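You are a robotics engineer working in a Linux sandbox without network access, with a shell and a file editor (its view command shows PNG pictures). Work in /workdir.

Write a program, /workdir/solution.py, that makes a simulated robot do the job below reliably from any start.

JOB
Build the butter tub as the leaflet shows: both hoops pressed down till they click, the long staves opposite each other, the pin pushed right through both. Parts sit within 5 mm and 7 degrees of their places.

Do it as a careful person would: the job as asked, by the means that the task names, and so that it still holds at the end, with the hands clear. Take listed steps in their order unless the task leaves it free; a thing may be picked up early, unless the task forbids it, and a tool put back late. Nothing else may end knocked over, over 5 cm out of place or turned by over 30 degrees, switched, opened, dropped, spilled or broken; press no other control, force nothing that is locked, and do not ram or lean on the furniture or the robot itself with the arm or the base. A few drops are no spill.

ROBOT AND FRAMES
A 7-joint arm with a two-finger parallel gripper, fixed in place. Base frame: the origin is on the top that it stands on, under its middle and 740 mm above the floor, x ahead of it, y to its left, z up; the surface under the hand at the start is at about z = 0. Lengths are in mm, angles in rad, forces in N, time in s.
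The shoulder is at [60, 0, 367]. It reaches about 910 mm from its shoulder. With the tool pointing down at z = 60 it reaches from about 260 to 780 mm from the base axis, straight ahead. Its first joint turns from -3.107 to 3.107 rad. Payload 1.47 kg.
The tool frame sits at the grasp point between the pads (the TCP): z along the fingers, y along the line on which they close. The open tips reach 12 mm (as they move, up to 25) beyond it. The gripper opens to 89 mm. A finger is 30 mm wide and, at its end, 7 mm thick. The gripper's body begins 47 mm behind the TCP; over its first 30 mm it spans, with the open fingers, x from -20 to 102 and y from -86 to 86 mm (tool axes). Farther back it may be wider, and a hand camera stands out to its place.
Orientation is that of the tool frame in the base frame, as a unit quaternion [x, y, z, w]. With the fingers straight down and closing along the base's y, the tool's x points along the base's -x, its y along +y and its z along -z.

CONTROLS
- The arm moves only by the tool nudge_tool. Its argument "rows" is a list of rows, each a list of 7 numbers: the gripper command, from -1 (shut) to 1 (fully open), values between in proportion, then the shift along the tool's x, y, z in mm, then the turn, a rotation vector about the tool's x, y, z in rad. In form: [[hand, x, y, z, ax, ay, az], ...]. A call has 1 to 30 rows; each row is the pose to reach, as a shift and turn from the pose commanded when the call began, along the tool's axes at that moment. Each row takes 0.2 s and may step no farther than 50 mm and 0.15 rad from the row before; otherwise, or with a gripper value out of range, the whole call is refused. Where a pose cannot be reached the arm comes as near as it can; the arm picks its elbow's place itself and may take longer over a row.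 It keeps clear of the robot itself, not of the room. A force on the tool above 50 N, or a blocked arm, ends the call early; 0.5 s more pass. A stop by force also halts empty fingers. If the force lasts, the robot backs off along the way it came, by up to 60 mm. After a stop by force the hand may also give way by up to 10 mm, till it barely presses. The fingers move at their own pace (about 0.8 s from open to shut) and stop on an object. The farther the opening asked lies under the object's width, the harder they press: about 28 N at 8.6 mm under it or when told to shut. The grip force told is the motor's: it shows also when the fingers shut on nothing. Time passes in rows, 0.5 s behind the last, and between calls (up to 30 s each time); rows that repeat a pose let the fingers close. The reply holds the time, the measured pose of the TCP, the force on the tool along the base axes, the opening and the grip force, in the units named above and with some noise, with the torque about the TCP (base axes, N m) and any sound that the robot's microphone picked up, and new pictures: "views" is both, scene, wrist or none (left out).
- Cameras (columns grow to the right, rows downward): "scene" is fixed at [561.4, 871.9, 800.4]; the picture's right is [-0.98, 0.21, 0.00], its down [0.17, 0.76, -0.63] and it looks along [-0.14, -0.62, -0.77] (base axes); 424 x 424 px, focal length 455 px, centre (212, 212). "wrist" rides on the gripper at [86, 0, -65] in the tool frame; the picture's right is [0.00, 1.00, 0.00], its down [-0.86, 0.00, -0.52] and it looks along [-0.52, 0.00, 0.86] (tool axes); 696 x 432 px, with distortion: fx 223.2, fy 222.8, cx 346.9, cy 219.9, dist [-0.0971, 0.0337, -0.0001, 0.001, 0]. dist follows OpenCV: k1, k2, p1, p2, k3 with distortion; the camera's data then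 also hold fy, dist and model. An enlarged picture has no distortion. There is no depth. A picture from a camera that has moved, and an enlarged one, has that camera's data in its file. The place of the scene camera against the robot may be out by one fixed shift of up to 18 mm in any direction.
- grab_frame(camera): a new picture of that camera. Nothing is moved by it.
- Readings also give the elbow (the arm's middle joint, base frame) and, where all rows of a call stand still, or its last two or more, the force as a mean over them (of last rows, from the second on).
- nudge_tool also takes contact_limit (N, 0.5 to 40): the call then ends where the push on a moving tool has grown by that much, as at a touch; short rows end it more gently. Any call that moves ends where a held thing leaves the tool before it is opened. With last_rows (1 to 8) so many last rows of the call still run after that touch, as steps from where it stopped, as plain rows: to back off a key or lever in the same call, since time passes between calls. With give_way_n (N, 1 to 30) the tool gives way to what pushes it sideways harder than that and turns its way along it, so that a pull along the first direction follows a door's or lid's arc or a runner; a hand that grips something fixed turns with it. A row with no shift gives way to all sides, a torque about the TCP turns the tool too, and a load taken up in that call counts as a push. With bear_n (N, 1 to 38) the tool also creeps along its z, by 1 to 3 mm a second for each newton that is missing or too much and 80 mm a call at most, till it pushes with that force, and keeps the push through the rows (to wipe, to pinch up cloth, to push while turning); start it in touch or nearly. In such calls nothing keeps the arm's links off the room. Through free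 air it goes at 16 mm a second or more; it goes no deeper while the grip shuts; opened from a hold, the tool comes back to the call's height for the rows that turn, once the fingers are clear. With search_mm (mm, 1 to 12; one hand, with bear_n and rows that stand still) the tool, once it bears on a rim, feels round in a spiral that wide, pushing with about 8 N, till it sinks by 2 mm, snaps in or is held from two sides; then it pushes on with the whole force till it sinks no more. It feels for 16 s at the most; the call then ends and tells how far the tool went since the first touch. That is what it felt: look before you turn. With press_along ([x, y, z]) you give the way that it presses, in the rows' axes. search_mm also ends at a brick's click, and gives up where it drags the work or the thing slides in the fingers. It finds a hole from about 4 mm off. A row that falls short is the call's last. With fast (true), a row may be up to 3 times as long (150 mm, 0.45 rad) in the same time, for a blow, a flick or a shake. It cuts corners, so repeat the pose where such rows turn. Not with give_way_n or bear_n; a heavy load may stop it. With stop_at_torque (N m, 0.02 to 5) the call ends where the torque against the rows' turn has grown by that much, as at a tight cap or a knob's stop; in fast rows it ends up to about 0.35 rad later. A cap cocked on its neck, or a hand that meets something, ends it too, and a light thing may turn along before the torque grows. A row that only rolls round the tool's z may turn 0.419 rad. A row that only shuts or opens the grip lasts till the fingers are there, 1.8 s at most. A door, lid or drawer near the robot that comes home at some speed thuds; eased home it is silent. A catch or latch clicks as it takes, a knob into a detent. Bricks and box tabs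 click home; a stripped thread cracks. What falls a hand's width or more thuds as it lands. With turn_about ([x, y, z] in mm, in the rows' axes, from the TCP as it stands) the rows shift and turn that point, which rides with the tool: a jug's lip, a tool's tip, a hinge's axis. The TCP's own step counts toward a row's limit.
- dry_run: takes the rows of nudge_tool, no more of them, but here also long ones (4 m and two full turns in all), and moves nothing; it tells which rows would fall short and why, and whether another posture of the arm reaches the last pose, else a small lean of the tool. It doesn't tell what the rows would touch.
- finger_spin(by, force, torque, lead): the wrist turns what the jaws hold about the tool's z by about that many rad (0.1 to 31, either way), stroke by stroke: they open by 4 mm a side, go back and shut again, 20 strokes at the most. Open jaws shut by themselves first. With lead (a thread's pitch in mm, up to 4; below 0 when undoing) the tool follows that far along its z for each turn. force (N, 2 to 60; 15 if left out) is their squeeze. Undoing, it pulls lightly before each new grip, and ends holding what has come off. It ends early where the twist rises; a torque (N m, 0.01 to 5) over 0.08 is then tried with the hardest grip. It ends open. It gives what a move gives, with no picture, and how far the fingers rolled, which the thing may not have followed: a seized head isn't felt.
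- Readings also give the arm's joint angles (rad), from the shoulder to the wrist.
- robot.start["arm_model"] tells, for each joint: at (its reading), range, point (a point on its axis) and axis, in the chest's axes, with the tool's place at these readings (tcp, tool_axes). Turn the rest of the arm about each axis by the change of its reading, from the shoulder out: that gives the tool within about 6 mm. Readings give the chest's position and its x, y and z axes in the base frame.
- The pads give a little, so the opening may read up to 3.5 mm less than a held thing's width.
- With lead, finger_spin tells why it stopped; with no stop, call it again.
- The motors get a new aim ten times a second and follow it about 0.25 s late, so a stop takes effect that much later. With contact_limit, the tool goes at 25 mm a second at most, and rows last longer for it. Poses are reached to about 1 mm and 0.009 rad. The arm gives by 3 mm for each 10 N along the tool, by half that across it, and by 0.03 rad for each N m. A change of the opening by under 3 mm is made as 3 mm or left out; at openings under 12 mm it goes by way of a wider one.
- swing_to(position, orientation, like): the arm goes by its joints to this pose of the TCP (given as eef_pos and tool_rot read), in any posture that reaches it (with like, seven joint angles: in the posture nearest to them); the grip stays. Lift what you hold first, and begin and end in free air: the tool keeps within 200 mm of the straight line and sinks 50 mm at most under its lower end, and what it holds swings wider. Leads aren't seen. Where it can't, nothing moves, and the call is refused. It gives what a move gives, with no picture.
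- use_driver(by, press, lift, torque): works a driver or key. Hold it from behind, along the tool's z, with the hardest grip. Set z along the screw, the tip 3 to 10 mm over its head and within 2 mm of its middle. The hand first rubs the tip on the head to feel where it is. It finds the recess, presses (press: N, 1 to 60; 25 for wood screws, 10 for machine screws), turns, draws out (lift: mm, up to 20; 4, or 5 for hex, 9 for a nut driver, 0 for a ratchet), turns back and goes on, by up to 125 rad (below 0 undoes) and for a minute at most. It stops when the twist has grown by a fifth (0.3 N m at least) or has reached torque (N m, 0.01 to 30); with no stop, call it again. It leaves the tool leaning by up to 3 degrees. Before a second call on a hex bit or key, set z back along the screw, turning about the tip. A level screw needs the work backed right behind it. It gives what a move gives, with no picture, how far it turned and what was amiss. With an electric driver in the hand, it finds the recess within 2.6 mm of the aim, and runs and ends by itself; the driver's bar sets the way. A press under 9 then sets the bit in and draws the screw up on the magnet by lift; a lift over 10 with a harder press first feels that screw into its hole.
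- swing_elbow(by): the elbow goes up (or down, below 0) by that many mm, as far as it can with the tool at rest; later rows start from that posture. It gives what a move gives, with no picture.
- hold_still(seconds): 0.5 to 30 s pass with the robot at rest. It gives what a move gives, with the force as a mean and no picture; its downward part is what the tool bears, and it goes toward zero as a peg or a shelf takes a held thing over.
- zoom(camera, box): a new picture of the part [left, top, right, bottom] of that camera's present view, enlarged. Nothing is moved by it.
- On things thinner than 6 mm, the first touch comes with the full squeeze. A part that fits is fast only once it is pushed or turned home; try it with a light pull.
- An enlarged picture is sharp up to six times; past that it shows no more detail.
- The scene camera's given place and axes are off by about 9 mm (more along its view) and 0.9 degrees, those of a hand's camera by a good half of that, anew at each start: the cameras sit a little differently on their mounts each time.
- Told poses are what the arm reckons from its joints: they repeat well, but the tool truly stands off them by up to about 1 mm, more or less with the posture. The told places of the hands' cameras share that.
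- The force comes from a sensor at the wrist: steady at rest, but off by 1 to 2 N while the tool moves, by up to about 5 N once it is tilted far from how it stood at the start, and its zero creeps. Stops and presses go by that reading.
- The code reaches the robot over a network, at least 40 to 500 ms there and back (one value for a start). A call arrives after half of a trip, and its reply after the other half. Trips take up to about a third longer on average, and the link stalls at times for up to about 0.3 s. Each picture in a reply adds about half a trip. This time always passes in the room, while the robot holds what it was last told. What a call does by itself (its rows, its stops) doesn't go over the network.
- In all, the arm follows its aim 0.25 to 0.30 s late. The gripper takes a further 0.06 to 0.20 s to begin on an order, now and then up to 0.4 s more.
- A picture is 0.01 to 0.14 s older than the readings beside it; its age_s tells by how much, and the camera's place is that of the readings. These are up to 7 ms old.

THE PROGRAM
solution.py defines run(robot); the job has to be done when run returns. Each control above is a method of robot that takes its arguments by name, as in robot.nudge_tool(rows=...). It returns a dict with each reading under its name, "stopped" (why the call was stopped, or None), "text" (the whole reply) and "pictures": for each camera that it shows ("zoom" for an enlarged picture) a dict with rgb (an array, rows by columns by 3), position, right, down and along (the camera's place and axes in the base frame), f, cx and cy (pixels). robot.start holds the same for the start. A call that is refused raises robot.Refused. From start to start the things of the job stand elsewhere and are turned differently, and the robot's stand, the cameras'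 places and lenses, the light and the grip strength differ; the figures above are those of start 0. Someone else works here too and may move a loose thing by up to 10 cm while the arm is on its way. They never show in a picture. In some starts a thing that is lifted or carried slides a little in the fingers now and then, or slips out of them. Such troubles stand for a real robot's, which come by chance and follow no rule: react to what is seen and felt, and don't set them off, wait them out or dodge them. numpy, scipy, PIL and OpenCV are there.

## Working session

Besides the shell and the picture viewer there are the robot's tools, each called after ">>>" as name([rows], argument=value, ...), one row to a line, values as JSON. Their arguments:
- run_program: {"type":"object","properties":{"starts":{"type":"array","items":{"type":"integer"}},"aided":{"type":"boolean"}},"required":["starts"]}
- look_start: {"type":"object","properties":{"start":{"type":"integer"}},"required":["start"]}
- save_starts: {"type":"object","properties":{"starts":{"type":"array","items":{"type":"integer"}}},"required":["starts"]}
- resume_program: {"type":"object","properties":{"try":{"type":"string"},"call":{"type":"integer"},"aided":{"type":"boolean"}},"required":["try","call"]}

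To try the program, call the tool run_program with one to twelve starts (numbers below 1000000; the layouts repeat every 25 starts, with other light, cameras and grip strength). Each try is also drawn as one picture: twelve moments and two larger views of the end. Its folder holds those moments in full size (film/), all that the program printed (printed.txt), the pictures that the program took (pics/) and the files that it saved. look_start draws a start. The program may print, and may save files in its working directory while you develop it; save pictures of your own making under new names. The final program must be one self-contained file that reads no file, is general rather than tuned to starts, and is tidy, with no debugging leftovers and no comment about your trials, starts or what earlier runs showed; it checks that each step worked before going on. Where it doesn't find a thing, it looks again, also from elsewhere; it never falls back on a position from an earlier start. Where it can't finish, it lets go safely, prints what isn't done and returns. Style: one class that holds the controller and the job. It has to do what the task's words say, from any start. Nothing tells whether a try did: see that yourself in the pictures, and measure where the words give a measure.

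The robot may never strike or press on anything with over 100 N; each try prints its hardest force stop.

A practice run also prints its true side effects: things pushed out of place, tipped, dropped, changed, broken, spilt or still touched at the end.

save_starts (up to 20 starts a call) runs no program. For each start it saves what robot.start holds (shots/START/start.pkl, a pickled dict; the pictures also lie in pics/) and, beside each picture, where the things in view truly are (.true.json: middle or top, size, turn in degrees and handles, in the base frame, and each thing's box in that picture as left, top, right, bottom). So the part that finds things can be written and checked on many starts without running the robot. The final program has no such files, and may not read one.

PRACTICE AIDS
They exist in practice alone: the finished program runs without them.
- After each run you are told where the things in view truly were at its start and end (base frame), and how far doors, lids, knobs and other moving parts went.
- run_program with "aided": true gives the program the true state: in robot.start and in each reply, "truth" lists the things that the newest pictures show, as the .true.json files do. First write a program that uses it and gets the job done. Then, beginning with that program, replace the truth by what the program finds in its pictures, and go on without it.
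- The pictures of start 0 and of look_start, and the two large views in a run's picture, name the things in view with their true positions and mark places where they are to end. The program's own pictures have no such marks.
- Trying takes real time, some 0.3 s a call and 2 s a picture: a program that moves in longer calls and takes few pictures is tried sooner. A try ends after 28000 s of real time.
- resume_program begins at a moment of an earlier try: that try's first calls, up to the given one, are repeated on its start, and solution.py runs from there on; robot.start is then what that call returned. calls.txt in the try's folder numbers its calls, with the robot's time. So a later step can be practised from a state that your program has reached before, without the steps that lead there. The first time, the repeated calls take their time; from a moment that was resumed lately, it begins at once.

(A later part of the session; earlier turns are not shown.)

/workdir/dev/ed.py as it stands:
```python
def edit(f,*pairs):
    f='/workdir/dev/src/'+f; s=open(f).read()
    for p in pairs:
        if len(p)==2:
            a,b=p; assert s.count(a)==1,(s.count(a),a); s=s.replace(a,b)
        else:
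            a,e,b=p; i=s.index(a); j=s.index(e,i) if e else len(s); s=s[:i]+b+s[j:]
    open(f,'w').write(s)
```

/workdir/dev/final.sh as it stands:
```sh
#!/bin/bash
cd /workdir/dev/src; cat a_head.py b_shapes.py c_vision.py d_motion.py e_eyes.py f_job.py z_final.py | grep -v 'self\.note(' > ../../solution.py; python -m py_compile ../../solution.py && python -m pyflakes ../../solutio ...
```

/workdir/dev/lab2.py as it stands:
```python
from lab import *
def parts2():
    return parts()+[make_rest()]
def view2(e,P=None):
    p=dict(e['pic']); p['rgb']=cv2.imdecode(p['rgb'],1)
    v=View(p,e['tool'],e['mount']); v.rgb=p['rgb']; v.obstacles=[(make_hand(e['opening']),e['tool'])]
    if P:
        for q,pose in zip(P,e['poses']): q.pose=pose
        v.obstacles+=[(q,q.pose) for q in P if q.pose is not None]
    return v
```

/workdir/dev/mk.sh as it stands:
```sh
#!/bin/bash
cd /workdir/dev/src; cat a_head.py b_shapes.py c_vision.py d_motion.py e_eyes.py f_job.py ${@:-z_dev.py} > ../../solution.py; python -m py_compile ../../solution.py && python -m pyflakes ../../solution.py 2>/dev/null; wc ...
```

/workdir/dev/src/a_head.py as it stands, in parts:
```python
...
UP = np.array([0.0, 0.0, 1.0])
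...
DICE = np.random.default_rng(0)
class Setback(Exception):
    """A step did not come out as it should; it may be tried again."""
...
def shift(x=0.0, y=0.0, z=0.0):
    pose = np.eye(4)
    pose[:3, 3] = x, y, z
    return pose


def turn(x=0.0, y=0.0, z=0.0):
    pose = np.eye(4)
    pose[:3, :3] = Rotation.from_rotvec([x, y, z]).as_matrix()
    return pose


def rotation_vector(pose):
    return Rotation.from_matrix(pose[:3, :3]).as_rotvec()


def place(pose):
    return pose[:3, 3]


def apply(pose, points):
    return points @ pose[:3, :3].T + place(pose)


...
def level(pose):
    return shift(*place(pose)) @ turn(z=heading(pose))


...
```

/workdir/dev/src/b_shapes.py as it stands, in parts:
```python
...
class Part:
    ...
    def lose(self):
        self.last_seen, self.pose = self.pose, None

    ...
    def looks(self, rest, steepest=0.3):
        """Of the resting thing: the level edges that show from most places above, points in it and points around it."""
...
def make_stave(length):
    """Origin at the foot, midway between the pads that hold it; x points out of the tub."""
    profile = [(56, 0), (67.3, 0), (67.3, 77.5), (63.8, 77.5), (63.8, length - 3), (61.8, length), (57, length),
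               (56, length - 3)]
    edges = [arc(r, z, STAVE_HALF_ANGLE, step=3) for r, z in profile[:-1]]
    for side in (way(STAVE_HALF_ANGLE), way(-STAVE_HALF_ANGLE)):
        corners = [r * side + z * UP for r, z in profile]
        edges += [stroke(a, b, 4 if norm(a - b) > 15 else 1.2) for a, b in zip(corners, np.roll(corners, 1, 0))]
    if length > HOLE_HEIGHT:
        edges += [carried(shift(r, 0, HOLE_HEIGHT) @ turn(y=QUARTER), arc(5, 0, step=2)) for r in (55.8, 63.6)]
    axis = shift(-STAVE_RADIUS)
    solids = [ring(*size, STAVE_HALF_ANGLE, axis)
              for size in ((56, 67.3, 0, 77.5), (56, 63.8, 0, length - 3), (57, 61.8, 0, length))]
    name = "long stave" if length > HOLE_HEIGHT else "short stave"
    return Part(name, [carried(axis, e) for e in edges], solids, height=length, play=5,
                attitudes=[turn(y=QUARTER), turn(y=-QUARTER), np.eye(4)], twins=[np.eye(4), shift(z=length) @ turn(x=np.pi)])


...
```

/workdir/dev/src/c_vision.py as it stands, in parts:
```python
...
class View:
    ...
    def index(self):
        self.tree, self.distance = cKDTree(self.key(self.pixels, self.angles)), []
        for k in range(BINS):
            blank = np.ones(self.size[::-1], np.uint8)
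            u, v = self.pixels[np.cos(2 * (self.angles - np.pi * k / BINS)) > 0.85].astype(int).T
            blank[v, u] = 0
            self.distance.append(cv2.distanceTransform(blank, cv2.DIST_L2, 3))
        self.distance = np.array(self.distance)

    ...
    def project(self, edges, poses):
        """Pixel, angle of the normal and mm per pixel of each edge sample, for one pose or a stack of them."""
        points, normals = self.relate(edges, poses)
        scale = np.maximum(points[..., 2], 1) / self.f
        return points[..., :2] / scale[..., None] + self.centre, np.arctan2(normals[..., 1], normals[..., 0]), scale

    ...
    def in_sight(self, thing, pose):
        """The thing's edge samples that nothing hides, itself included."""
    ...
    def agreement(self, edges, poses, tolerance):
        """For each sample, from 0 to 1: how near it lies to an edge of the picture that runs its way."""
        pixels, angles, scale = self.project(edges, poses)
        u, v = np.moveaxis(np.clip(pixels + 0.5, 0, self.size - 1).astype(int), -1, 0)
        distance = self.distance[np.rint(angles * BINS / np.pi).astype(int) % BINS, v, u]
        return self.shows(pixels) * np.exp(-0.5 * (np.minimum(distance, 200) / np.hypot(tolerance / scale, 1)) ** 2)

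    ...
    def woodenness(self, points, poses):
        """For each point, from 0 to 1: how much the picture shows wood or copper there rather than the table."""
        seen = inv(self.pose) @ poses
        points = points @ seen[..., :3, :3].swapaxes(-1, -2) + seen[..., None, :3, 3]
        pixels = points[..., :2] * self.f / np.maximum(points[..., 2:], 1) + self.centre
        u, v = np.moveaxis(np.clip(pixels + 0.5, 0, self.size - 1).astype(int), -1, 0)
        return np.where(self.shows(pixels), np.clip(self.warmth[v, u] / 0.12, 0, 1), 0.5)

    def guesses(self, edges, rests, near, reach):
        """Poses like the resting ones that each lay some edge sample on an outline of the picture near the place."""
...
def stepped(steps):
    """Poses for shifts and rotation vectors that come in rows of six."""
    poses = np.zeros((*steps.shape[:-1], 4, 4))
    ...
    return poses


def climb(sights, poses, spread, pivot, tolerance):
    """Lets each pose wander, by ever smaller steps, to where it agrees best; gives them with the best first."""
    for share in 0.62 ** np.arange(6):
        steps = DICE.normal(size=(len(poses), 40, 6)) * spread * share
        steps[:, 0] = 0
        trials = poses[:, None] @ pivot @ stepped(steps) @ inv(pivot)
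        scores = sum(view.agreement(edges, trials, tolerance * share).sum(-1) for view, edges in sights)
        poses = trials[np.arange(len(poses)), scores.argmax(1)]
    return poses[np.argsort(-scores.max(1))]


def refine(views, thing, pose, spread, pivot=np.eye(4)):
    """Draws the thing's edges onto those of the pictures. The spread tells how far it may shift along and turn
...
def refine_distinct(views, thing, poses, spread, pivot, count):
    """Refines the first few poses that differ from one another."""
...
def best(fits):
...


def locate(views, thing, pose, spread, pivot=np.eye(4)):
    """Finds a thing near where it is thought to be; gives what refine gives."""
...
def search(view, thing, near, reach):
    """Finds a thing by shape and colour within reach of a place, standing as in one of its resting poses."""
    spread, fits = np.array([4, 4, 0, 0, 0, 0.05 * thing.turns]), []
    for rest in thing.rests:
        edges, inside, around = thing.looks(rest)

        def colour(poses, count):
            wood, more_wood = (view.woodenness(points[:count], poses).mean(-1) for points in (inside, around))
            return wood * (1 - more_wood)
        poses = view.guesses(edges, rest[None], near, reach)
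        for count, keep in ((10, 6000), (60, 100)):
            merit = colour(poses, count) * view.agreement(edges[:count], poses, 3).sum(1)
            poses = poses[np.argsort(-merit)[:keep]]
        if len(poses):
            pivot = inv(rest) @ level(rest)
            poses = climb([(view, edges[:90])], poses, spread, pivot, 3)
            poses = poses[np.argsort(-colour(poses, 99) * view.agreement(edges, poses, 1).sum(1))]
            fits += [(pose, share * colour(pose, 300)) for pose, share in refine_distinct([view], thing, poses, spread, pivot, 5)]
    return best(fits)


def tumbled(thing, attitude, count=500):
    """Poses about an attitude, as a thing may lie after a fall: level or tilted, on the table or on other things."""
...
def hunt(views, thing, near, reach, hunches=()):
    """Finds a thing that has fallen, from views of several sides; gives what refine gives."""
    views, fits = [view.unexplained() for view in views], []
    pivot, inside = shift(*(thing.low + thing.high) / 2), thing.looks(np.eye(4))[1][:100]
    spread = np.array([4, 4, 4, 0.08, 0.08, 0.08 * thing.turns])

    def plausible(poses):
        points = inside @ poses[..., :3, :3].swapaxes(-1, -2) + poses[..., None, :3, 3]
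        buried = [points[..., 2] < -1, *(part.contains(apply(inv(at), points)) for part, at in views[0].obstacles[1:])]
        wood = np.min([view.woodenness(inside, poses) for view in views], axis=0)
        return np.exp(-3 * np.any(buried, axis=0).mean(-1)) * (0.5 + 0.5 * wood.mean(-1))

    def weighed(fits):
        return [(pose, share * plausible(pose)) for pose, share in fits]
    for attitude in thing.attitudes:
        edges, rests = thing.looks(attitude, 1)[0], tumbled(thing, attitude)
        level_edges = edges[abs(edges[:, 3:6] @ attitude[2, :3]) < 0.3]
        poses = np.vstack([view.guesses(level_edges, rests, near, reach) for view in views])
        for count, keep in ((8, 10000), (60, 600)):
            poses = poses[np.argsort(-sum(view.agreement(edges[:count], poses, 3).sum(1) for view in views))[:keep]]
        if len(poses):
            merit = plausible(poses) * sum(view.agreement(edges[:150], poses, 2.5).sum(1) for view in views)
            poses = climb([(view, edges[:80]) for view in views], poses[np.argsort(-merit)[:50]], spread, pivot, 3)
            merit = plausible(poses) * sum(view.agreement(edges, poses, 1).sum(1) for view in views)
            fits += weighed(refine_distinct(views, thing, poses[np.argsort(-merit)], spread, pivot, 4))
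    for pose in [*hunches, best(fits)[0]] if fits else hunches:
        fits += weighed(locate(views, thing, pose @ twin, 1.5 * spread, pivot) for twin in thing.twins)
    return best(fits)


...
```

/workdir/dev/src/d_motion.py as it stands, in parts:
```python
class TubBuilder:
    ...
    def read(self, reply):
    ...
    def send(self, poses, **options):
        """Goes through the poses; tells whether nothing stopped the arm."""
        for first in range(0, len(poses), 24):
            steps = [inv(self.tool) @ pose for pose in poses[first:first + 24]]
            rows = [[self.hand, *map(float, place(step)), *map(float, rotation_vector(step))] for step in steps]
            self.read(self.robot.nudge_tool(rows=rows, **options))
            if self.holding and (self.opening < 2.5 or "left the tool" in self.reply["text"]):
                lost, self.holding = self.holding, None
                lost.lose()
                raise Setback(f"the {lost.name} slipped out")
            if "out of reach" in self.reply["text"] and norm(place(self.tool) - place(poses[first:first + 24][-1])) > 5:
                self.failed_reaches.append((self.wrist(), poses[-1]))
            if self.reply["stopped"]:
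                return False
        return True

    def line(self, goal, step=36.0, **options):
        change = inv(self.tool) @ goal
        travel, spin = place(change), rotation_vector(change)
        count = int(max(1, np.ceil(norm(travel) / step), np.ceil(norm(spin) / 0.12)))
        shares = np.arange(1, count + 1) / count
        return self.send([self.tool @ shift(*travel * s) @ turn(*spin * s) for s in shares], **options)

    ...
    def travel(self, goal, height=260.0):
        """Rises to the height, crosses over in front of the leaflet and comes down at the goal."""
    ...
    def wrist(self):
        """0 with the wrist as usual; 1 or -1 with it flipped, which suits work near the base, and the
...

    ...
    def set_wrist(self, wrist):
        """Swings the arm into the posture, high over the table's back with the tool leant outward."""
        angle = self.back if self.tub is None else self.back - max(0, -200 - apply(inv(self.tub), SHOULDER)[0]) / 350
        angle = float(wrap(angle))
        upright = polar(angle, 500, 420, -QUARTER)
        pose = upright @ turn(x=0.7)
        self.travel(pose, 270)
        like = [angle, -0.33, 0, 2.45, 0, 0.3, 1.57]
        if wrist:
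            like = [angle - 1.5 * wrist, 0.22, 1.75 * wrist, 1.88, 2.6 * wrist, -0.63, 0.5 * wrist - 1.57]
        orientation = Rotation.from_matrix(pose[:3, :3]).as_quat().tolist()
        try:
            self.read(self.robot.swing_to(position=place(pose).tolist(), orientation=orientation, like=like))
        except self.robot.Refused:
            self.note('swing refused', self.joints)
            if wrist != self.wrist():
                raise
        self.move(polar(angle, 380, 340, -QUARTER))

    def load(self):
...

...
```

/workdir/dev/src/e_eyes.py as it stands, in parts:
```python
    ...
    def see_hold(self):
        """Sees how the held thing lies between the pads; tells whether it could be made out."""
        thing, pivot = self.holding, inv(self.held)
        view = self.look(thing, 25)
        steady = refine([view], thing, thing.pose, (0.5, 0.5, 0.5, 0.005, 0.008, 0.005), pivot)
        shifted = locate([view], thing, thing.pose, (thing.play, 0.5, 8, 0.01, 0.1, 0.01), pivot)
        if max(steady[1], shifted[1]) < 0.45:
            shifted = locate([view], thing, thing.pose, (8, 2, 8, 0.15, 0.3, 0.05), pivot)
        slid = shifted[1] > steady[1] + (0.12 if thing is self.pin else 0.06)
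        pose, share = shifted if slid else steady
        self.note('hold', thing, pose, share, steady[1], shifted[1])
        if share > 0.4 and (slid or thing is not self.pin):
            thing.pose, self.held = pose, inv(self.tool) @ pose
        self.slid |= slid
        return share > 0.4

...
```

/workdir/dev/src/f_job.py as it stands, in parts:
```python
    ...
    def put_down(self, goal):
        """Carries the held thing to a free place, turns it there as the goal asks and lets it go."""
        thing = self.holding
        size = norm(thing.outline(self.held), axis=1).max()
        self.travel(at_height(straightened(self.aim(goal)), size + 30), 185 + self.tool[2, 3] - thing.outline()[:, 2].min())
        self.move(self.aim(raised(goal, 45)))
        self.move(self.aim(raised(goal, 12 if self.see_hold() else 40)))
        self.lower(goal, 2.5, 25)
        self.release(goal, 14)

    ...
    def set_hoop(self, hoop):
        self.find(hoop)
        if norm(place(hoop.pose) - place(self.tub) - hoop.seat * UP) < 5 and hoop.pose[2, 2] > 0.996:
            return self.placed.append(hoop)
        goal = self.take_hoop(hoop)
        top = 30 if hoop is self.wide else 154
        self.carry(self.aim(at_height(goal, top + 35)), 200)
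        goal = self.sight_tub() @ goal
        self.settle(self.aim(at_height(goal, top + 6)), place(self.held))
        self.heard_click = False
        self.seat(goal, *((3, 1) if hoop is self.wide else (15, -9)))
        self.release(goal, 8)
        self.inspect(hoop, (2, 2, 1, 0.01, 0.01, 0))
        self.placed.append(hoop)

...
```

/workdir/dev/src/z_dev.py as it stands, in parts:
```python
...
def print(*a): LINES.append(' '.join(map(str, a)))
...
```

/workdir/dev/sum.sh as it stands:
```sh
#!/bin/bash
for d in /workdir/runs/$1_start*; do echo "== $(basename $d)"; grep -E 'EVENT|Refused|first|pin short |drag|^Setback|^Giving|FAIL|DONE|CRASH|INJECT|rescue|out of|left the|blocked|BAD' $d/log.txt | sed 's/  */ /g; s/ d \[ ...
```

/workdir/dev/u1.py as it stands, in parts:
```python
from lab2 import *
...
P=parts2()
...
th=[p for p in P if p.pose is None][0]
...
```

```bash
cd /workdir; python - <<'E'
import sys; sys.path.insert(0,'dev')
from ed import edit
edit('c_vision.py',
 ('self.distance = np.array(self.distance)','self.distance = np.minimum(self.distance, 200).astype(np.float16)'),
 ('(np.minimum(distance, 200) / np.hypot(tolerance / scale, 1))','(distance / np.hypot(tolerance / scale, 1))'),
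 ('def climb(','''def shortlist(poses, keep, merit):
    """The poses of the highest merit, best first. They are weighed in batches to spare memory."""
    merits = np.concatenate([merit(batch) for batch in np.array_split(poses, 1 + len(poses) // 1500)])
    return poses[np.argsort(-merits)[:keep]]


def climb('''),
 ('''        def colour(poses, count):''','''    return best(fits)


def tumbled''','''        def colour(poses, count):
            wood, more_wood = (view.woodenness(points[:count], poses).mean(-1) for points in (inside, around))
            return wood * (1 - more_wood)
        poses = view.guesses(edges, rest[None], near, reach)
        for count, keep in ((10, 6000), (60, 100)):
            poses = shortlist(poses, keep, lambda batch: colour(batch, count) * view.agreement(edges[:count], batch, 3).sum(1))
        if len(poses):
            pivot = inv(rest) @ level(rest)
            poses = climb([(view, edges[:90])], poses, spread, pivot, 3)
            poses = shortlist(poses, 100, lambda batch: colour(batch, 99) * view.agreement(edges, batch, 1).sum(1))
            distinct = refine_distinct([view], thing, poses, spread, pivot, 5)
            fits += [(pose, share * colour(pose, 300)) for pose, share in distinct]
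'''),
 ('''    def weighed(fits):''','''    for pose in [*hunches''','''    def support(edges, poses, tolerance):
        return sum(view.agreement(edges, poses, tolerance).sum(1) for view in views)

    def weighed(fits):
        return [(pose, share * plausible(pose)) for pose, share in fits]
    for attitude in thing.attitudes:
        edges, rests = thing.looks(attitude, 1)[0], tumbled(thing, attitude)
        level_edges = edges[abs(edges[:, 3:6] @ attitude[2, :3]) < 0.3]
        poses = np.vstack([view.guesses(level_edges, rests, near, reach) for view in views])
        for count, keep in ((8, 10000), (60, 600)):
            poses = shortlist(poses, keep, lambda batch: support(edges[:count], batch, 3))
        if len(poses):
            poses = shortlist(poses, 50, lambda batch: plausible(batch) * support(edges[:150], batch, 2.5))
            poses = climb([(view, edges[:80]) for view in views], poses, spread, pivot, 3)
            poses = shortlist(poses, 50, lambda batch: plausible(batch) * support(edges, batch, 1))
            fits += weighed(refine_distinct(views, thing, poses, spread, pivot, 4))
'''))
edit('d_motion.py',
 ('''        for first in range(0, len(poses), 24):''','''    def line(''','''        for first in range(0, len(poses), 24):
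            batch = poses[first:first + 24]
            steps = [inv(self.tool) @ pose for pose in batch]
            rows = [[self.hand, *map(float, place(step)), *map(float, rotation_vector(step))] for step in steps]
            self.read(self.robot.nudge_tool(rows=rows, **options))
            if self.holding and (self.opening < 2.5 or "left the tool" in self.reply["text"]):
                lost, self.holding = self.holding, None
                lost.lose()
                raise Setback(f"the {lost.name} slipped out")
            if "out of reach" in self.reply["text"] and norm(place(self.tool) - place(batch[-1])) > 5:
                self.failed_reaches.append((self.wrist(), poses[-1]))
                return False
            if self.reply["stopped"]:
                return False
        return True

'''),
 ('''        self.travel(pose, 270)
''','''        try:
            self.travel(pose, 270)
        except self.mishaps:
            if self.tool[2, 3] < 260 or "out of reach" not in self.reply["text"]:
                raise
'''))
E
cd dev; python u1.py; cat > u2.py <<'E'
from lab2 import *
def draw(im,v,th,pose,col):
    px=v.project(v.in_sight(th,pose),pose)[0]
    for u,w in px.astype(int): cv2.circle(im,(u,w),1,col,-1)
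ims=[]
for r,k in (('074_start609',90),('074_start600',88),('074_start606',77)):
    L=pickle.load(open(f'/workdir/runs/{r}/log.pkl','rb'))['log']; e=L[k]
    P=parts2(); v=view2(e,P); th=P[e['index']]; held=e['held']; pivot=inv(held)
    t=min([t for t in e['truth'] if 'stave' in t['name']],key=lambda t:norm(np.array(t['centre'])-place(e['tool'])))
    mid=np.array([-1.,0,50])
    best_=None
    for dx in np.arange(-20,21,1.):
      for dz in np.arange(-5,30,1.):
        for p in np.radians(np.arange(-30,31,2)):
            pose=th.pose@pivot@shift(dx,0,dz)@turn(y=p)@held
            er=norm(apply(pose,mid)-t['centre'])+0.3*abs(np.degrees(np.arccos(min(1,pose[2,2])))-t['tilt'])
            if er<2.2:
                q,s=refine([v],th,pose,(1,.5,1,.01,.02,.01),pivot)
                if best_ is None or s>best_[0]: best_=(s,dx,dz,np.degrees(p),er,q)
    print(r,t['tilt'],best_[:5],e['opening'])
    im=v.rgb[...,::-1].copy(); a=im.copy(); draw(im,v,th,best_[5],(0,255,0)); draw(im,v,th,th.pose,(255,0,0)); ims.append(np.hstack([a,im]))
w=max(i.shape[1] for i in ims)
cv2.imwrite('a.png',np.vstack([cv2.resize(i,(1100,int(i.shape[0]*1100/i.shape[1]))) for i in ims]))
E
python u2.py
```

```text
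base 92
log 153
[array([696, 434]), array([696, 434]), array([696, 434])] ['look_around', 'look_around', 'look_around']
views [29, 82]
0.688807415277153 9.591185092926025
hunt [29, 127]
0.11251640431337562 1.0512957572937012
search [29, 85]
0.0649146844045539 2.0493686199188232
search stand [29, 85]
0.5102217197418213
slide_fit [29, 47]
rss 326
074_start609 10 (np.float64(0.28610833471990443), np.float64(9.0), np.float64(14.0), np.float64(-8.0), np.float64(2.050601224595828)) 9.6
074_start600 12 (np.float64(0.3176689578960815), np.float64(13.0), np.float64(15.0), np.float64(-12.000000000000002), np.float64(2.0110915880777354)) 9.7Traceback (most recent call last):
  File "/workdir/dev/u2.py", line 20, in <module>
    print(r,t['tilt'],best_[:5],e['opening'])
                      ~~~~~^^^^
TypeError: 'NoneType' object is not subscriptable
```

```bash
cd /workdir/dev; python - <<'E'
s=open('u2.py').read()
i=s.index("    best_=None"); j=s.index("    print(r,")
s=s[:i]+'''    best_=None
    for n in range(150):
        st=DICE.normal(size=6)*(0,0,0,.06,.15,.04)
        pose=th.pose@pivot@stepped(st)@held
        pose=shift(*(t['centre']-apply(pose,mid)))@pose
        q,s=refine([v],th,pose,(1,1,1,.03,.03,.03),pivot)
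        d=inv(e['tool'])@q@inv(held)
        if best_ is None or s>best_[0]: best_=(s,place(d),np.degrees(rotation_vector(d)),np.degrees(np.arccos(q[2,2])),apply(q,mid)-t['centre'],q)
'''+s[j:]
open('u2.py','w').write(s)
E
python u2.py
```

```text
074_start609 10 (np.float64(0.4550466770506902), array([10.02, -0.39, 14.09]), array([-0.09, -9.98,  5.75]), np.float64(10.312954907417291), array([ 0.6 ,  0.06, -0.19])) 9.6
074_start600 12 (np.float64(0.4050171298703012), array([ 1.95, -1.14, 14.74]), array([-0.15,  0.71, -3.8 ]), np.float64(0.8358241494254551), array([ 0.01, -0.5 ,  0.27])) 9.7
074_start606 14 (np.float64(0.38608869518610583), array([ 1.89, -0.67, 18.61]), array([ 0.55,  2.66, -2.29]), np.float64(2.7556371903443546), array([ 1.33, -0.75,  0.04])) 9.2
```

View /workdir/dev/a.png

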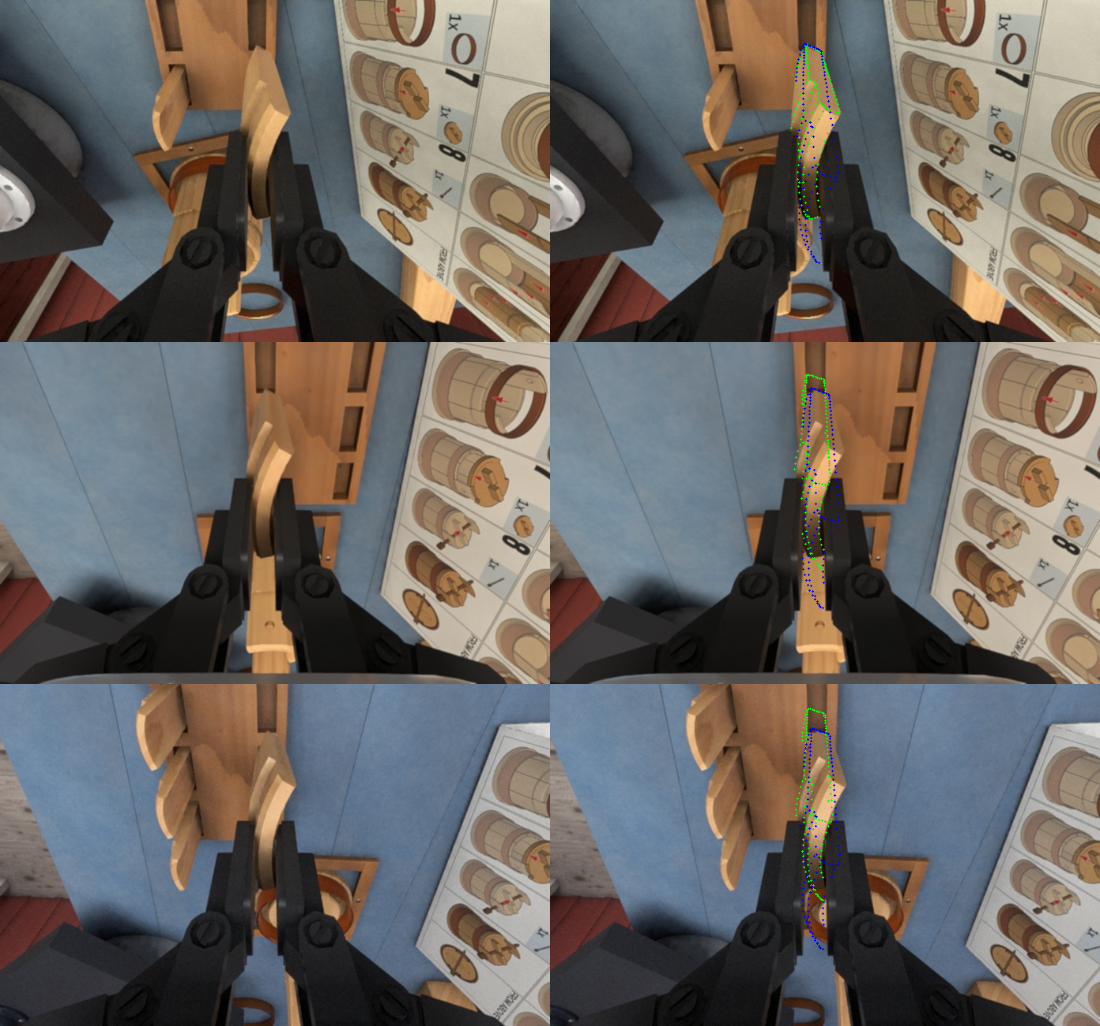

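```bash
cd /workdir/dev; cat > u3.py <<'E'
from lab2 import *
out=[]
for f in sorted(glob.glob('/workdir/runs/0[567]*_start*/log.pkl')):
    if int(f.split('/')[-2][:3])<55: continue
    try: L=pickle.load(open(f,'rb'))['log']
    except Exception: continue
    for k,e in enumerate(L):
        if e['kind']=='see_hold' and e['name']=='short stave' and e['opening']<11.8 and e['truth']:
            first=not(L[k-1]['kind']=='see_hold' and L[k-1]['opening']<11.8 or L[k-2]['kind']=='see_hold' and L[k-2]['opening']<11.8 and L[k-1]['kind']=='sight_tub')
            e['tag']=(f.split('/')[-2],k,first); out.append(e)
pickle.dump(out,open('thin.pkl','wb'))
import re
for e in out:
    l=[x for x in open(f"/workdir/runs/{e['tag'][0]}/log.txt") if x.startswith(f"  [{e['tag'][1]} t") and 'hold' in x]
    print(e['tag'],e['opening'],re.sub(r'\s+',' ',l[0].split('] ',3)[-1]) if l else '')
E
python u3.py
```

```text
('058_start418', 82, True) 8.8 0.46 0.16 0.46 err [-7. 16.7 4. ] tilt 27/17 BAD 
('058_start418', 83, False) 8.8 0.39 0.39 0.43 err [-7.6 15.8 4.2] tilt 0/13 BAD 
('058_start418', 84, False) 8.8 0.35 0.35 0.38 err [-7.4 15.4 4.4] tilt 27/17 BAD 
('058_start418', 85, False) 8.8 0.4 0.4 0.42 err [-8.1 16.7 3.7] tilt 0/13 BAD 
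('058_start420', 109, True) 10.0 0.65 0.3 0.65 err [-1.7 0.7 3.5] tilt 5/3 BAD 
('058_start420', 110, False) 10.0 0.75 0.63 0.75 err [-1.3 1. 0.1] tilt 1/1 
('058_start420', 112, False) 10.0 0.74 0.74 0.78 err [-0.7 -0.1 0.9] tilt 0/0 
('064_start400', 86, True) 10.0 0.58 0.24 0.58 err [ 1.3 2. -1.6] tilt 1/1 
('064_start400', 87, False) 10.0 0.69 0.69 0.71 err [ 1. 1.5 -1.9] tilt 1/1 
('064_start400', 89, False) 10.0 0.72 0.72 0.75 err [ 0. 2.1 -1. ] tilt 1/1 
('064_start401', 111, True) 9.9 0.59 0.22 0.59 err [0.3 0.2 0.2] tilt 1/1 
('064_start401', 112, False) 9.9 0.76 0.76 0.77 err [-0.1 0.2 1.2] tilt 0/1 
('064_start401', 114, False) 9.9 0.68 0.68 0.69 err [ 0.6 -0.2 0.8] tilt 0/0 
('064_start406', 77, True) 10.0 0.59 0.26 0.59 err [-0.7 0.9 2.8] tilt 3/2 BAD 
('064_start406', 78, False) 10.0 0.67 0.67 0.72 err [-0.1 1.5 2.6] tilt 1/1 BAD 
('064_start406', 80, False) 10.0 0.69 0.69 0.74 err [0. 1. 2.4] tilt 0/1 
('064_start406', 81, False) 10.0 0.58 0.58 0.61 err [0.6 1.9 2.5] tilt 0/0 BAD 
('074_start600', 88, True) 9.7 0.52 0.19 0.52 err [-2.8 16.9 10.5] tilt 30/12 BAD 
('074_start600', 89, False) 9.7 0.41 0.41 0.45 err [-1.7 17.1 10.7] tilt 0/18 BAD 
('074_start600', 90, False) 9.7 0.71 0.34 0.71 err [ 0.6 -0.2 1.1] tilt 12/12 
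('074_start600', 91, False) 9.7 0.78 0.78 0.81 err [-0.3 -0.7 0.6] tilt 0/0 
('074_start600', 123, True) 9.9 0.62 0.17 0.62 err [0.3 0.7 0.1] tilt 2/2 
('074_start600', 124, False) 9.9 0.72 0.72 0.73 err [-0.1 0.2 0.6] tilt 0/1 
('074_start600', 126, False) 9.9 0.72 0.72 0.72 err [ 0.5 -0.7 0.9] tilt 0/0 
('074_start606', 77, True) 9.2 0.49 0.23 0.49 err [-2.4 14.2 6.6] tilt 29/14 BAD 
('074_start606', 78, False) 9.2 0.69 0.41 0.69 err [ 0.1 -0.9 1.1] tilt 15/15 
('074_start606', 80, False) 9.2 0.73 0.73 0.74 err [ 0.2 -0.5 -0.5] tilt 0/0 
('074_start606', 146, True) 10.0 0.64 0.21 0.64 err [-0.7 0.6 -0.1] tilt 1/2 
('074_start606', 147, False) 10.0 0.75 0.67 0.75 err [-0.7 1. -0.1] tilt 2/2 
('074_start606', 149, False) 10.0 0.66 0.47 0.66 err [-1.3 -1.6 4.1] tilt 0/2 BAD 
('074_start606', 150, False) 10.0 0.69 0.69 0.69 err [-1.7 -0.9 5.5] tilt 1/3 BAD 
('074_start606', 151, False) 10.0 0.68 0.59 0.68 err [-2.5 -1.7 4.7] tilt 3/4 BAD 
('074_start608', 97, True) 10.0 0.59 0.11 0.59 err [-0. 0.2 1.4] tilt 0/0 
('074_start608', 98, False) 10.0 0.82 0.82 0.82 err [ 0.7 -0.2 0.4] tilt 0/1 
('074_start608', 100, False) 10.0 0.8 0.8 0.8 err [-0.2 -0.6 0.4] tilt 0/0 
('074_start609', 90, True) 9.6 0.41 0.18 0.41 err [ 1.5 11. 7.3] tilt 11/10 BAD 
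('074_start609', 91, False) 9.6 0.38 0.38 0.39 err [ 1.5 11.2 7.4] tilt 0/1 BAD 
('074_start609', 92, False) 9.6 0.48 0.39 0.48 err [-2.8 -4.2 9.4] tilt 15/10 BAD 
('074_start609', 93, False) 9.6 0.54 0.54 0.54 err [-2.6 -4.8 8.4] tilt 1/5 BAD 
```

```bash
cd /workdir/dev; cat > u4.py <<'E'
from lab2 import *
es=pickle.load(open('thin.pkl','rb'))
mid=np.array([-1.,0,50])
for e in es:
    if e['tag'][2]: held=e['held']; bad=e['opening']<9.85
    if not bad: continue
    P=parts2(); v=view2(e,P); th=P[e['index']]; pivot=inv(held); th.pose=e['tool']@held
    t=min([t for t in e['truth'] if 'stave' in t['name']],key=lambda t:norm(np.array(t['centre'])-place(e['tool'])))
    o=f"{e['tag'][0][-3:]} {e['tag'][1]}"
    for name,fn in (('old',lambda:locate([v],th,th.pose,(8,2,8,.15,.3,.05),pivot)),
                    ('new',lambda:best(locate([v],th,th.pose@pivot@shift(0,0,12)@turn(y=a)@shift(-55*a)@turn(z=-.5*a)@held,(5,1,5,.03,.08,.07),pivot) for a in (0,.2,-.2))),
                    ('new2',lambda:best(locate([v],th,th.pose@pivot@shift(0,0,12)@turn(y=a)@shift(-55*a)@held,(5,1,5,.03,.08,.1),pivot) for a in (0,.2,-.2)))):
        p,s=fn(); o+=f" | {name} {s:.2f} e{norm(apply(p,mid)-t['centre']):.1f} t{np.degrees(np.arccos(p[2,2])):.0f}/{t['tilt']}"
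    print(o)
E
python u4.py; cd ..; python - <<'E'
import re,glob,collections
import numpy as np
rows=collections.defaultdict(list)
for f in sorted(glob.glob('runs/0[67]*_start*/log.txt'))+sorted(glob.glob('runs/05[89]*_start*/log.txt')):
    for l in open(f):
        m=re.match(r'\s+\[(\d+) t\d+\] hold (.*?) d \[(.*?)\] \[.*?\] ([\d.]+) ([\d.]+) ([\d.]+) err \[(.*?)\]',l)
        if m:
            s,a,b=map(float,m.group(4,5,6)); er=np.linalg.norm(list(map(float,m[7].split())))
            rows[m[2]].append((s,s!=a,round(er,1)))
for k,r in rows.items():
    print(k,len(r),'steady low',sorted((s,e) for s,sl,e in r if not sl)[:9]); print('    slid',sorted((s,e) for s,sl,e in r if sl)[:14])
E
```

```text
418 82 | old 0.41 e2.1 t4/17 | new 0.58 e3.3 t17/17 | new2 0.55 e1.9 t16/17
418 83 | old 0.41 e14.4 t7/13 | new 0.75 e4.1 t13/13 | new2 0.73 e4.5 t13/13
418 84 | old 0.54 e18.7 t19/17 | new 0.74 e0.7 t17/17 | new2 0.73 e0.4 t17/17
418 85 | old 0.41 e4.9 t10/13 | new 0.81 e2.3 t13/13 | new2 0.81 e1.9 t13/13
600 88 | old 0.48 e14.4 t3/12 | new 0.61 e0.8 t11/12 | new2 0.62 e0.7 t11/12
600 89 | old 0.71 e1.7 t18/18 | new 0.71 e1.7 t18/18 | new2 0.71 e1.7 t18/18
600 90 | old 0.75 e0.6 t11/12 | new 0.76 e1.1 t11/12 | new2 0.76 e0.9 t11/12
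600 91 | old 0.49 e11.0 t6/0 | new 0.82 e1.3 t0/0 | new2 0.81 e1.3 t0/0
606 77 | old 0.48 e25.7 t25/14 | new 0.58 e2.8 t14/14 | new2 0.58 e2.8 t14/14
606 78 | old 0.51 e6.8 t16/15 | new 0.71 e0.7 t15/15 | new2 0.70 e0.7 t15/15
606 80 | old 0.65 e1.3 t1/0 | new 0.74 e1.8 t0/0 | new2 0.74 e1.5 t0/0
609 90 | old 0.51 e9.2 t11/10 | new 0.55 e0.4 t10/10 | new2 0.55 e0.3 t10/10
609 91 | old 0.63 e2.1 t1/1 | new 0.66 e0.3 t1/1 | new2 0.65 e0.4 t1/1
609 92 | old 0.51 e16.5 t12/10 | new 0.65 e0.6 t10/10 | new2 0.65 e0.6 t10/10
609 93 | old 0.78 e0.2 t5/5 | new 0.81 e1.4 t6/5 | new2 0.81 e1.4 t6/5
wide hoop 99 steady low [(0.71, np.float64(0.7)), (0.71, np.float64(1.3)), (0.75, np.float64(0.7)), (0.75, np.float64(0.9)), (0.75, np.float64(1.6)), (0.76, np.float64(0.6)), (0.76, np.float64(1.1)), (0.76, np.float64(1.4)), (0.78, np.float64(0.2))]
    slid [(0.83, np.float64(0.5)), (0.84, np.float64(1.2)), (0.85, np.float64(1.0)), (0.86, np.float64(0.5)), (0.86, np.float64(0.8)), (0.86, np.float64(1.0))]
locking pin 525 steady low [(0.43, np.float64(4.4)), (0.46, np.float64(1.8)), (0.49, np.float64(0.5)), (0.49, np.float64(1.8)), (0.5, np.float64(1.5)), (0.51, np.float64(0.4)), (0.51, np.float64(0.6)), (0.51, np.float64(1.1)), (0.52, np.float64(0.3))]
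    slid [(0.59, np.float64(0.9)), (0.6, np.float64(1.7)), (0.61, np.float64(0.8)), (0.63, np.float64(1.3)), (0.63, np.float64(1.9)), (0.64, np.float64(0.6)), (0.64, np.float64(1.2)), (0.64, np.float64(1.2)), (0.65, np.float64(1.2)), (0.67, np.float64(2.1)), (0.7, np.float64(2.8)), (0.72, np.float64(2.7)), (0.74, np.float64(1.6)), (0.75, np.float64(0.5))]
long stave 271 steady low [(0.49, np.float64(0.8)), (0.5, np.float64(0.5)), (0.51, np.float64(0.6)), (0.52, np.float64(0.3)), (0.54, np.float64(1.0)), (0.56, np.float64(2.3)), (0.56, np.float64(2.9)), (0.57, np.float64(0.2)), (0.57, np.float64(0.6))]
    slid [(0.59, np.float64(0.9)), (0.59, np.float64(2.6)), (0.6, np.float64(0.5)), (0.69, np.float64(1.1)), (0.72, np.float64(1.4)), (0.72, np.float64(1.4)), (0.73, np.float64(0.8)), (0.73, np.float64(1.2)), (0.74, np.float64(0.5)), (0.74, np.float64(0.9)), (0.74, np.float64(2.0)), (0.76, np.float64(0.6))]
short stave 886 steady low [(0.35, np.float64(17.6)), (0.38, np.float64(13.5)), (0.39, np.float64(18.0)), (0.4, np.float64(18.9)), (0.41, np.float64(20.2)), (0.45, np.float64(0.2)), (0.46, np.float64(0.5)), (0.49, np.float64(1.0)), (0.49, np.float64(1.0))]
    slid [(0.41, np.float64(13.3)), (0.46, np.float64(18.5)), (0.48, np.float64(10.7)), (0.49, np.float64(15.8)), (0.52, np.float64(20.1)), (0.56, np.float64(0.8)), (0.56, np.float64(1.5)), (0.58, np.float64(0.6)), (0.58, np.float64(2.4)), (0.58, np.float64(2.9)), (0.59, np.float64(0.4)), (0.59, np.float64(0.6)), (0.59, np.float64(1.4)), (0.59, np.float64(3.0))]
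narrow hoop 87 steady low [(0.71, np.float64(0.8)), (0.71, np.float64(1.1)), (0.72, np.float64(0.7)), (0.73, np.float64(0.6)), (0.76, np.float64(0.8)), (0.76, np.float64(0.9)), (0.77, np.float64(0.3)), (0.77, np.float64(0.7)), (0.78, np.float64(0.5))]
    slid [(0.53, np.float64(5.6)), (0.77, np.float64(0.6)), (0.79, np.float64(1.7)), (0.8, np.float64(1.5)), (0.81, np.float64(1.2)), (0.81, np.float64(2.6)), (0.81, np.float64(2.8)), (0.82, np.float64(2.1)), (0.83, np.float64(0.4)), (0.83, np.float64(0.9))]
tub lid 96 steady low [(0.7, np.float64(3.5)), (0.71, np.float64(0.8)), (0.71, np.float64(3.0)), (0.72, np.float64(0.4)), (0.72, np.float64(0.9)), (0.72, np.float64(3.2)), (0.73, np.float64(0.6)), (0.73, np.float64(0.8)), (0.73, np.float64(1.1))]
    slid [(0.7, np.float64(3.3)), (0.74, np.float64(1.2)), (0.74, np.float64(1.2)), (0.76, np.float64(0.4)), (0.76, np.float64(0.7)), (0.76, np.float64(1.0)), (0.76, np.float64(1.1)), (0.76, np.float64(1.5)), (0.76, np.float64(1.8)), (0.77, np.float64(2.9)), (0.79, np.float64(2.0))]
```

```bash
cd /workdir; python - <<'E'
import sys; sys.path.insert(0,'dev')
from ed import edit
edit('e_eyes.py',
 ('''        shifted = locate([view], thing, thing.pose, (thing.play''','''        slid = shifted''','''        fits = [locate([view], thing, thing.pose, (thing.play, 0.5, 8, 0.01, 0.1, 0.01), pivot)]
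        if steady[1] < 0.45:
            middle = apply(self.held, (thing.low + thing.high) / 2)
            for pitch in (0, 0.2, -0.2):
                sagged = self.tool @ shift(*middle + 12 * UP) @ turn(y=pitch) @ shift(*-middle) @ self.held
                fits.append(locate([view], thing, sagged, (5, 1, 5, 0.03, 0.08, 0.1), pivot))
        if max(steady[1], best(fits)[1]) < 0.45:
            fits.append(locate([view], thing, thing.pose, (8, 2, 8, 0.15, 0.3, 0.05), pivot))
        shifted = best(fits)
'''))
E
grep -n 'hold short\|proud\|first\|Setback' runs/074_start606/log.txt | sed -n '/\[146 /,/\[160 /p' | cut -c1-150 | head -14; dev/sum.sh 074 100 2>/dev/null | grep -A1 '600\|606' | grep -o 'Setback[^|]*'
```

```text
215:  [146 t977] hold short stave d [  1.6   2.1 -16.9] [-0.2 -0.3  2.1] 0.64 0.21 0.64 err [-0.7  0.6 -0.1] tilt 1/2
217:  [147 t981] hold short stave d [-0.9  0.3 -0.4] [-1.5  0.6  1.5] 0.75 0.67 0.75 err [-0.7  1.  -0.1] tilt 2/2
221:  [149 t986] hold short stave d [-1.1 -6.5  0.6] [ 0.2  0.2 -0.4] 0.66 0.47 0.66 err [-1.3 -1.6  4.1] tilt 0/2 BAD
225:Setback: the arm did not get where it should
227:  [150 t992] hold short stave d [ 0.   0.1 -0. ] [ 0.1  0.  -0.1] 0.69 0.69 0.69 err [-1.7 -0.9  5.5] tilt 1/3 BAD
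229:  [151 t998] hold short stave d [-1.  -4.7 -2. ] [-2.3  0.5 -0.6] 0.68 0.59 0.68 err [-2.5 -1.7  4.7] tilt 3/4 BAD
249:  [162 t1084] hold short stave d [-0.  -0.3 -0.4] [-0.1 -0.3  0.1] 0.63 0.63 0.64 err [-2.7 -0.4  0.6] tilt 0/0
250:  [163 t1089] hold short stave d [-2.1 -0.8 -2.7] [-0.2  1.4  1. ] 0.71 0.59 0.71 err [-0.8  0.4  1.9] tilt 1/2
253:  [165 t1096] hold short stave d [ 0.3  0.6 -0.2] [ 0.3 -0.2 -0.1] 0.65 0.65 0.67 err [-1.1 -0.8  2.9] tilt 0/1 BAD
254:  [165 t1106] first 2.69 [1.5, -0.4, -1.5]
255:  [166 t1106] hold short stave d [ 0.1  0.2 -0.1] [ 0.1 -0.1 -0.1] 0.63 0.63 0.65 err [-1.   0.   1.6] tilt 0/0
256:  [166 t1107] stave proud 1.99 [0.6, -0.4, 0.4]
262:  [170 t1148] hold short stave d [-0.1 -0.1  0.4] [-0.1 -0.2 -0.2] 0.77 0.77 0.78 err [ 0.2  1.1 -0.3] tilt 0/0
263:  [171 t1154] hold short stave d [-0.2  0.1  0. ] [ 0.1  0.  -0. ] 0.76 0.76 0.76 err [-0.9  1.2 -0.2] tilt 0/0
Setback: the stave met something on the way down
Setback: the short stave slipped out
Setback: the fingers did not get down to the short stave
Setback: the arm did not get where it should
Setback: the short stave does not lie in the hand as it should
Setback: row 1 steps farther than a row can; nothing moved
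Setback: row 1 steps farther than a row can; nothing moved
Setback: row 1 steps farther than a row can; nothing moved
Setback: row 1 steps farther than a row can; nothing moved
Setback: row 1 steps farther than a row can; nothing moved
Setback: row 1 steps farther than a row can; nothing moved
Setback: row 1 steps farther than a row can; nothing moved
```

```bash
cd /workdir; sed -n '212,228p' runs/074_start606/log.txt | cut -c1-230; grep -n 'slipped' -B6 -A45 runs/074_start606/log.txt | grep -v review | cut -c1-140 | sed -n 1,45p
```

```text
  [144 t966] track short stave d [-0.1  0.1 -0. ] [0.  0.  0.1] 0.76 err [-1.4  1.1 -0.2] tilt 0/0
  [145 t968] stand share 0.63
  [145 t968] track short stave d [-0.2 -0.2  0. ] [-0.  -0.  -0.2] 0.76 err [-1.6  0.8 -0.2] tilt 0/0
  [146 t977] hold short stave d [  1.6   2.1 -16.9] [-0.2 -0.3  2.1] 0.64 0.21 0.64 err [-0.7  0.6 -0.1] tilt 1/2
EVENT slide short stave [-2.5 -1.  16.9] 0.0
  [147 t981] hold short stave d [-0.9  0.3 -0.4] [-1.5  0.6  1.5] 0.75 0.67 0.75 err [-0.7  1.  -0.1] tilt 2/2
EVENT slide short stave [-3.1 -0.1  0.3] 1.0
   !! out of reach, : row 10 (row 10: the arm would meet the robot's body; short by 5.0 mm and 0.0 rad) [306.5  24.7 197.9] [-1.1 -1.4  1.2  2.8  1.2  1.6 -1.5] 10.0
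  [148 t986] tub [-0.2 -0.4] 0.64
  [149 t986] hold short stave d [-1.1 -6.5  0.6] [ 0.2  0.2 -0.4] 0.66 0.47 0.66 err [-1.3 -1.6  4.1] tilt 0/2 BAD
EVENT slide short stave [ 6.9  0.3 -0.8] -0.0
   !! out of reach, : row 1 (row 1: the arm would meet the robot's body; short by 20.0 mm and 0.0 rad) [306.7  24.7 198.2] [-1.1 -1.4  1.2  2.8  1.2  1.6 -1.5] 10.0
   !! out of reach, : row 1 (row 1: the arm would meet the robot's body; short by 7.0 mm and 0.0 rad) [306.7  24.7 198.2] [-1.1 -1.4  1.2  2.8  1.2  1.6 -1.5] 10.0
Setback: the arm did not get where it should
RECOVER at [ -5.  -71.  198.2]
  [150 t992] hold short stave d [ 0.   0.1 -0. ] [ 0.1  0.  -0.1] 0.69 0.69 0.69 err [-1.7 -0.9  5.5] tilt 1/3 BAD
  [150 t992] spot [-200.   60.] 55.96 482.34
129-  [89 t604] track short stave d [-0.1  0.2  0. ] [ 0.  0. -0.] 0.79 err [-1.   0.3 -0. ] tilt 0/0
130-  [90 t606] stand share 0.66
131-  [90 t606] track short stave d [-0.1  0.1  0. ] [0. 0. 0.] 0.77 err [-0.8  0.3 -0. ] tilt 0/0
132-  [91 t618] hold short stave d [-0.9  0.7  0.3] [ 0.2  0.4 -0.2] 0.72 0.72 0.72 err [-0.5  1.5  0.4] tilt 0/0
133-   !! heard: thud [388.4 155.6 279.4] [ 0.3 -0.3  0.1  2.5  0.1  0.9  0.1] 0.0
134-   !! stopped in row 5: the held thing left the tool [388.4 155.6 279.4] [ 0.3 -0.3  0.1  2.5  0.1  0.9  0.1] 0.0
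135:Setback: the short stave slipped out
136-RECOVER at [-155.2 -106.   279.4]
137-  [91 t627] choose 0.55 0
141-  [94 t636] choose 0.66 0
146-  [97 t650] choose 0.27 0
147-  [100 t663] hunt short stave 0.57
148-  [100 t663] choose 0.33 0
149-  [103 t683] closer short stave 0.72
150-  [103 t683] fallen short stave d [-208.6 -122.9   31.2] [ -2.2 -89.8  -0.6] 0.72 err [ 1.4  1.7 -0.5] tilt 90/90
151-  [103 t683] choose 0.0 0
152-  [104 t701] stand share 0.7
153-  [104 t701] track short stave d [-0.1 -1.  -0. ] [-0.2 -0.   0.5] 0.69 err [-1.3 -1.   0.1] tilt 22/23
154-  [105 t702] stand share 0.72
155-  [105 t702] track short stave d [ 0.  -0.2  0. ] [ 0.   0.  -0.1] 0.71 err [-1.4 -1.6  0.1] tilt 22/23
156-  [106 t712] hold short stave d [-1.1  1.5 -0.1] [0.6 0.5 0.1] 0.74 0.74 0.8 err [-1.1  0.1  0.6] tilt 22/23
157-  [107 t720] hold short stave d [-0.4 -0.7 -0.9] [-0.1  0.3  0.3] 0.68 0.68 0.71 err [-0.9 -1.2  1.8] tilt 1/1
158-  [108 t726] tub [-0.2 -0.5] 0.61
159-  [109 t726] hold short stave d [-0.1  0.  -0.1] [-0.1  0.1 -0. ] 0.73 0.73 0.76 err [-0.4 -0.7  1.6] tilt 0/1
160-  [109 t735] first 2.01 [0.7, 0.4, 0.4]
161-  [110 t735] hold short stave d [-0.1 -0.1 -0.2] [-0.1  0.2  0.1] 0.64 0.64 0.69 err [-0.4 -1.5  1.9] tilt 0/1
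162-  [110 t736] stave proud 1.66 [2.5, -0.4, -0.3]
163-  [111 t739] inspect short stave d [-1.2 -1.6  2.1] [-0.6 -0.1  0.2] 0.69 err [-0.8 -1.8  2.1] tilt 1/0
164-  [111 t739] choose 1.95 0
165-  [112 t746] still short stave d [-0.  -0.1  0.1] [ 0.1 -0.   0. ] 0.73 err [ 1.3  1.5 -0.4] tilt 90/90
166-  [112 t746] spot [400. 100.] 5.41 390.6
167-  [112 t746] choose 150.03 0
168-  [112 t746] rescue [1. 0.] [13.5  0.  55. ] 64.42 upright 0.0
169-  [113 t756] track short stave d [0.  0.4 1.2] [-0.1  0.  -0. ] 0.67 err [1.4 2.  0.8] tilt 90/90
170-  [114 t758] track short stave d [ 0.   0.4 -0.7] [ 0.1 -0.   0. ] 0.7 err [1.4 2.3 0.1] tilt 90/90
171-Setback: the fingers did not get down to the short stave
172-RECOVER at [-264.5 -119.7   57.4]
173-  [114 t768] choose 0.45 0
176-  [117 t776] choose 1.17 0
```

```bash
cd /workdir; dev/mk.sh
```

```text
1750 ../../solution.py
```

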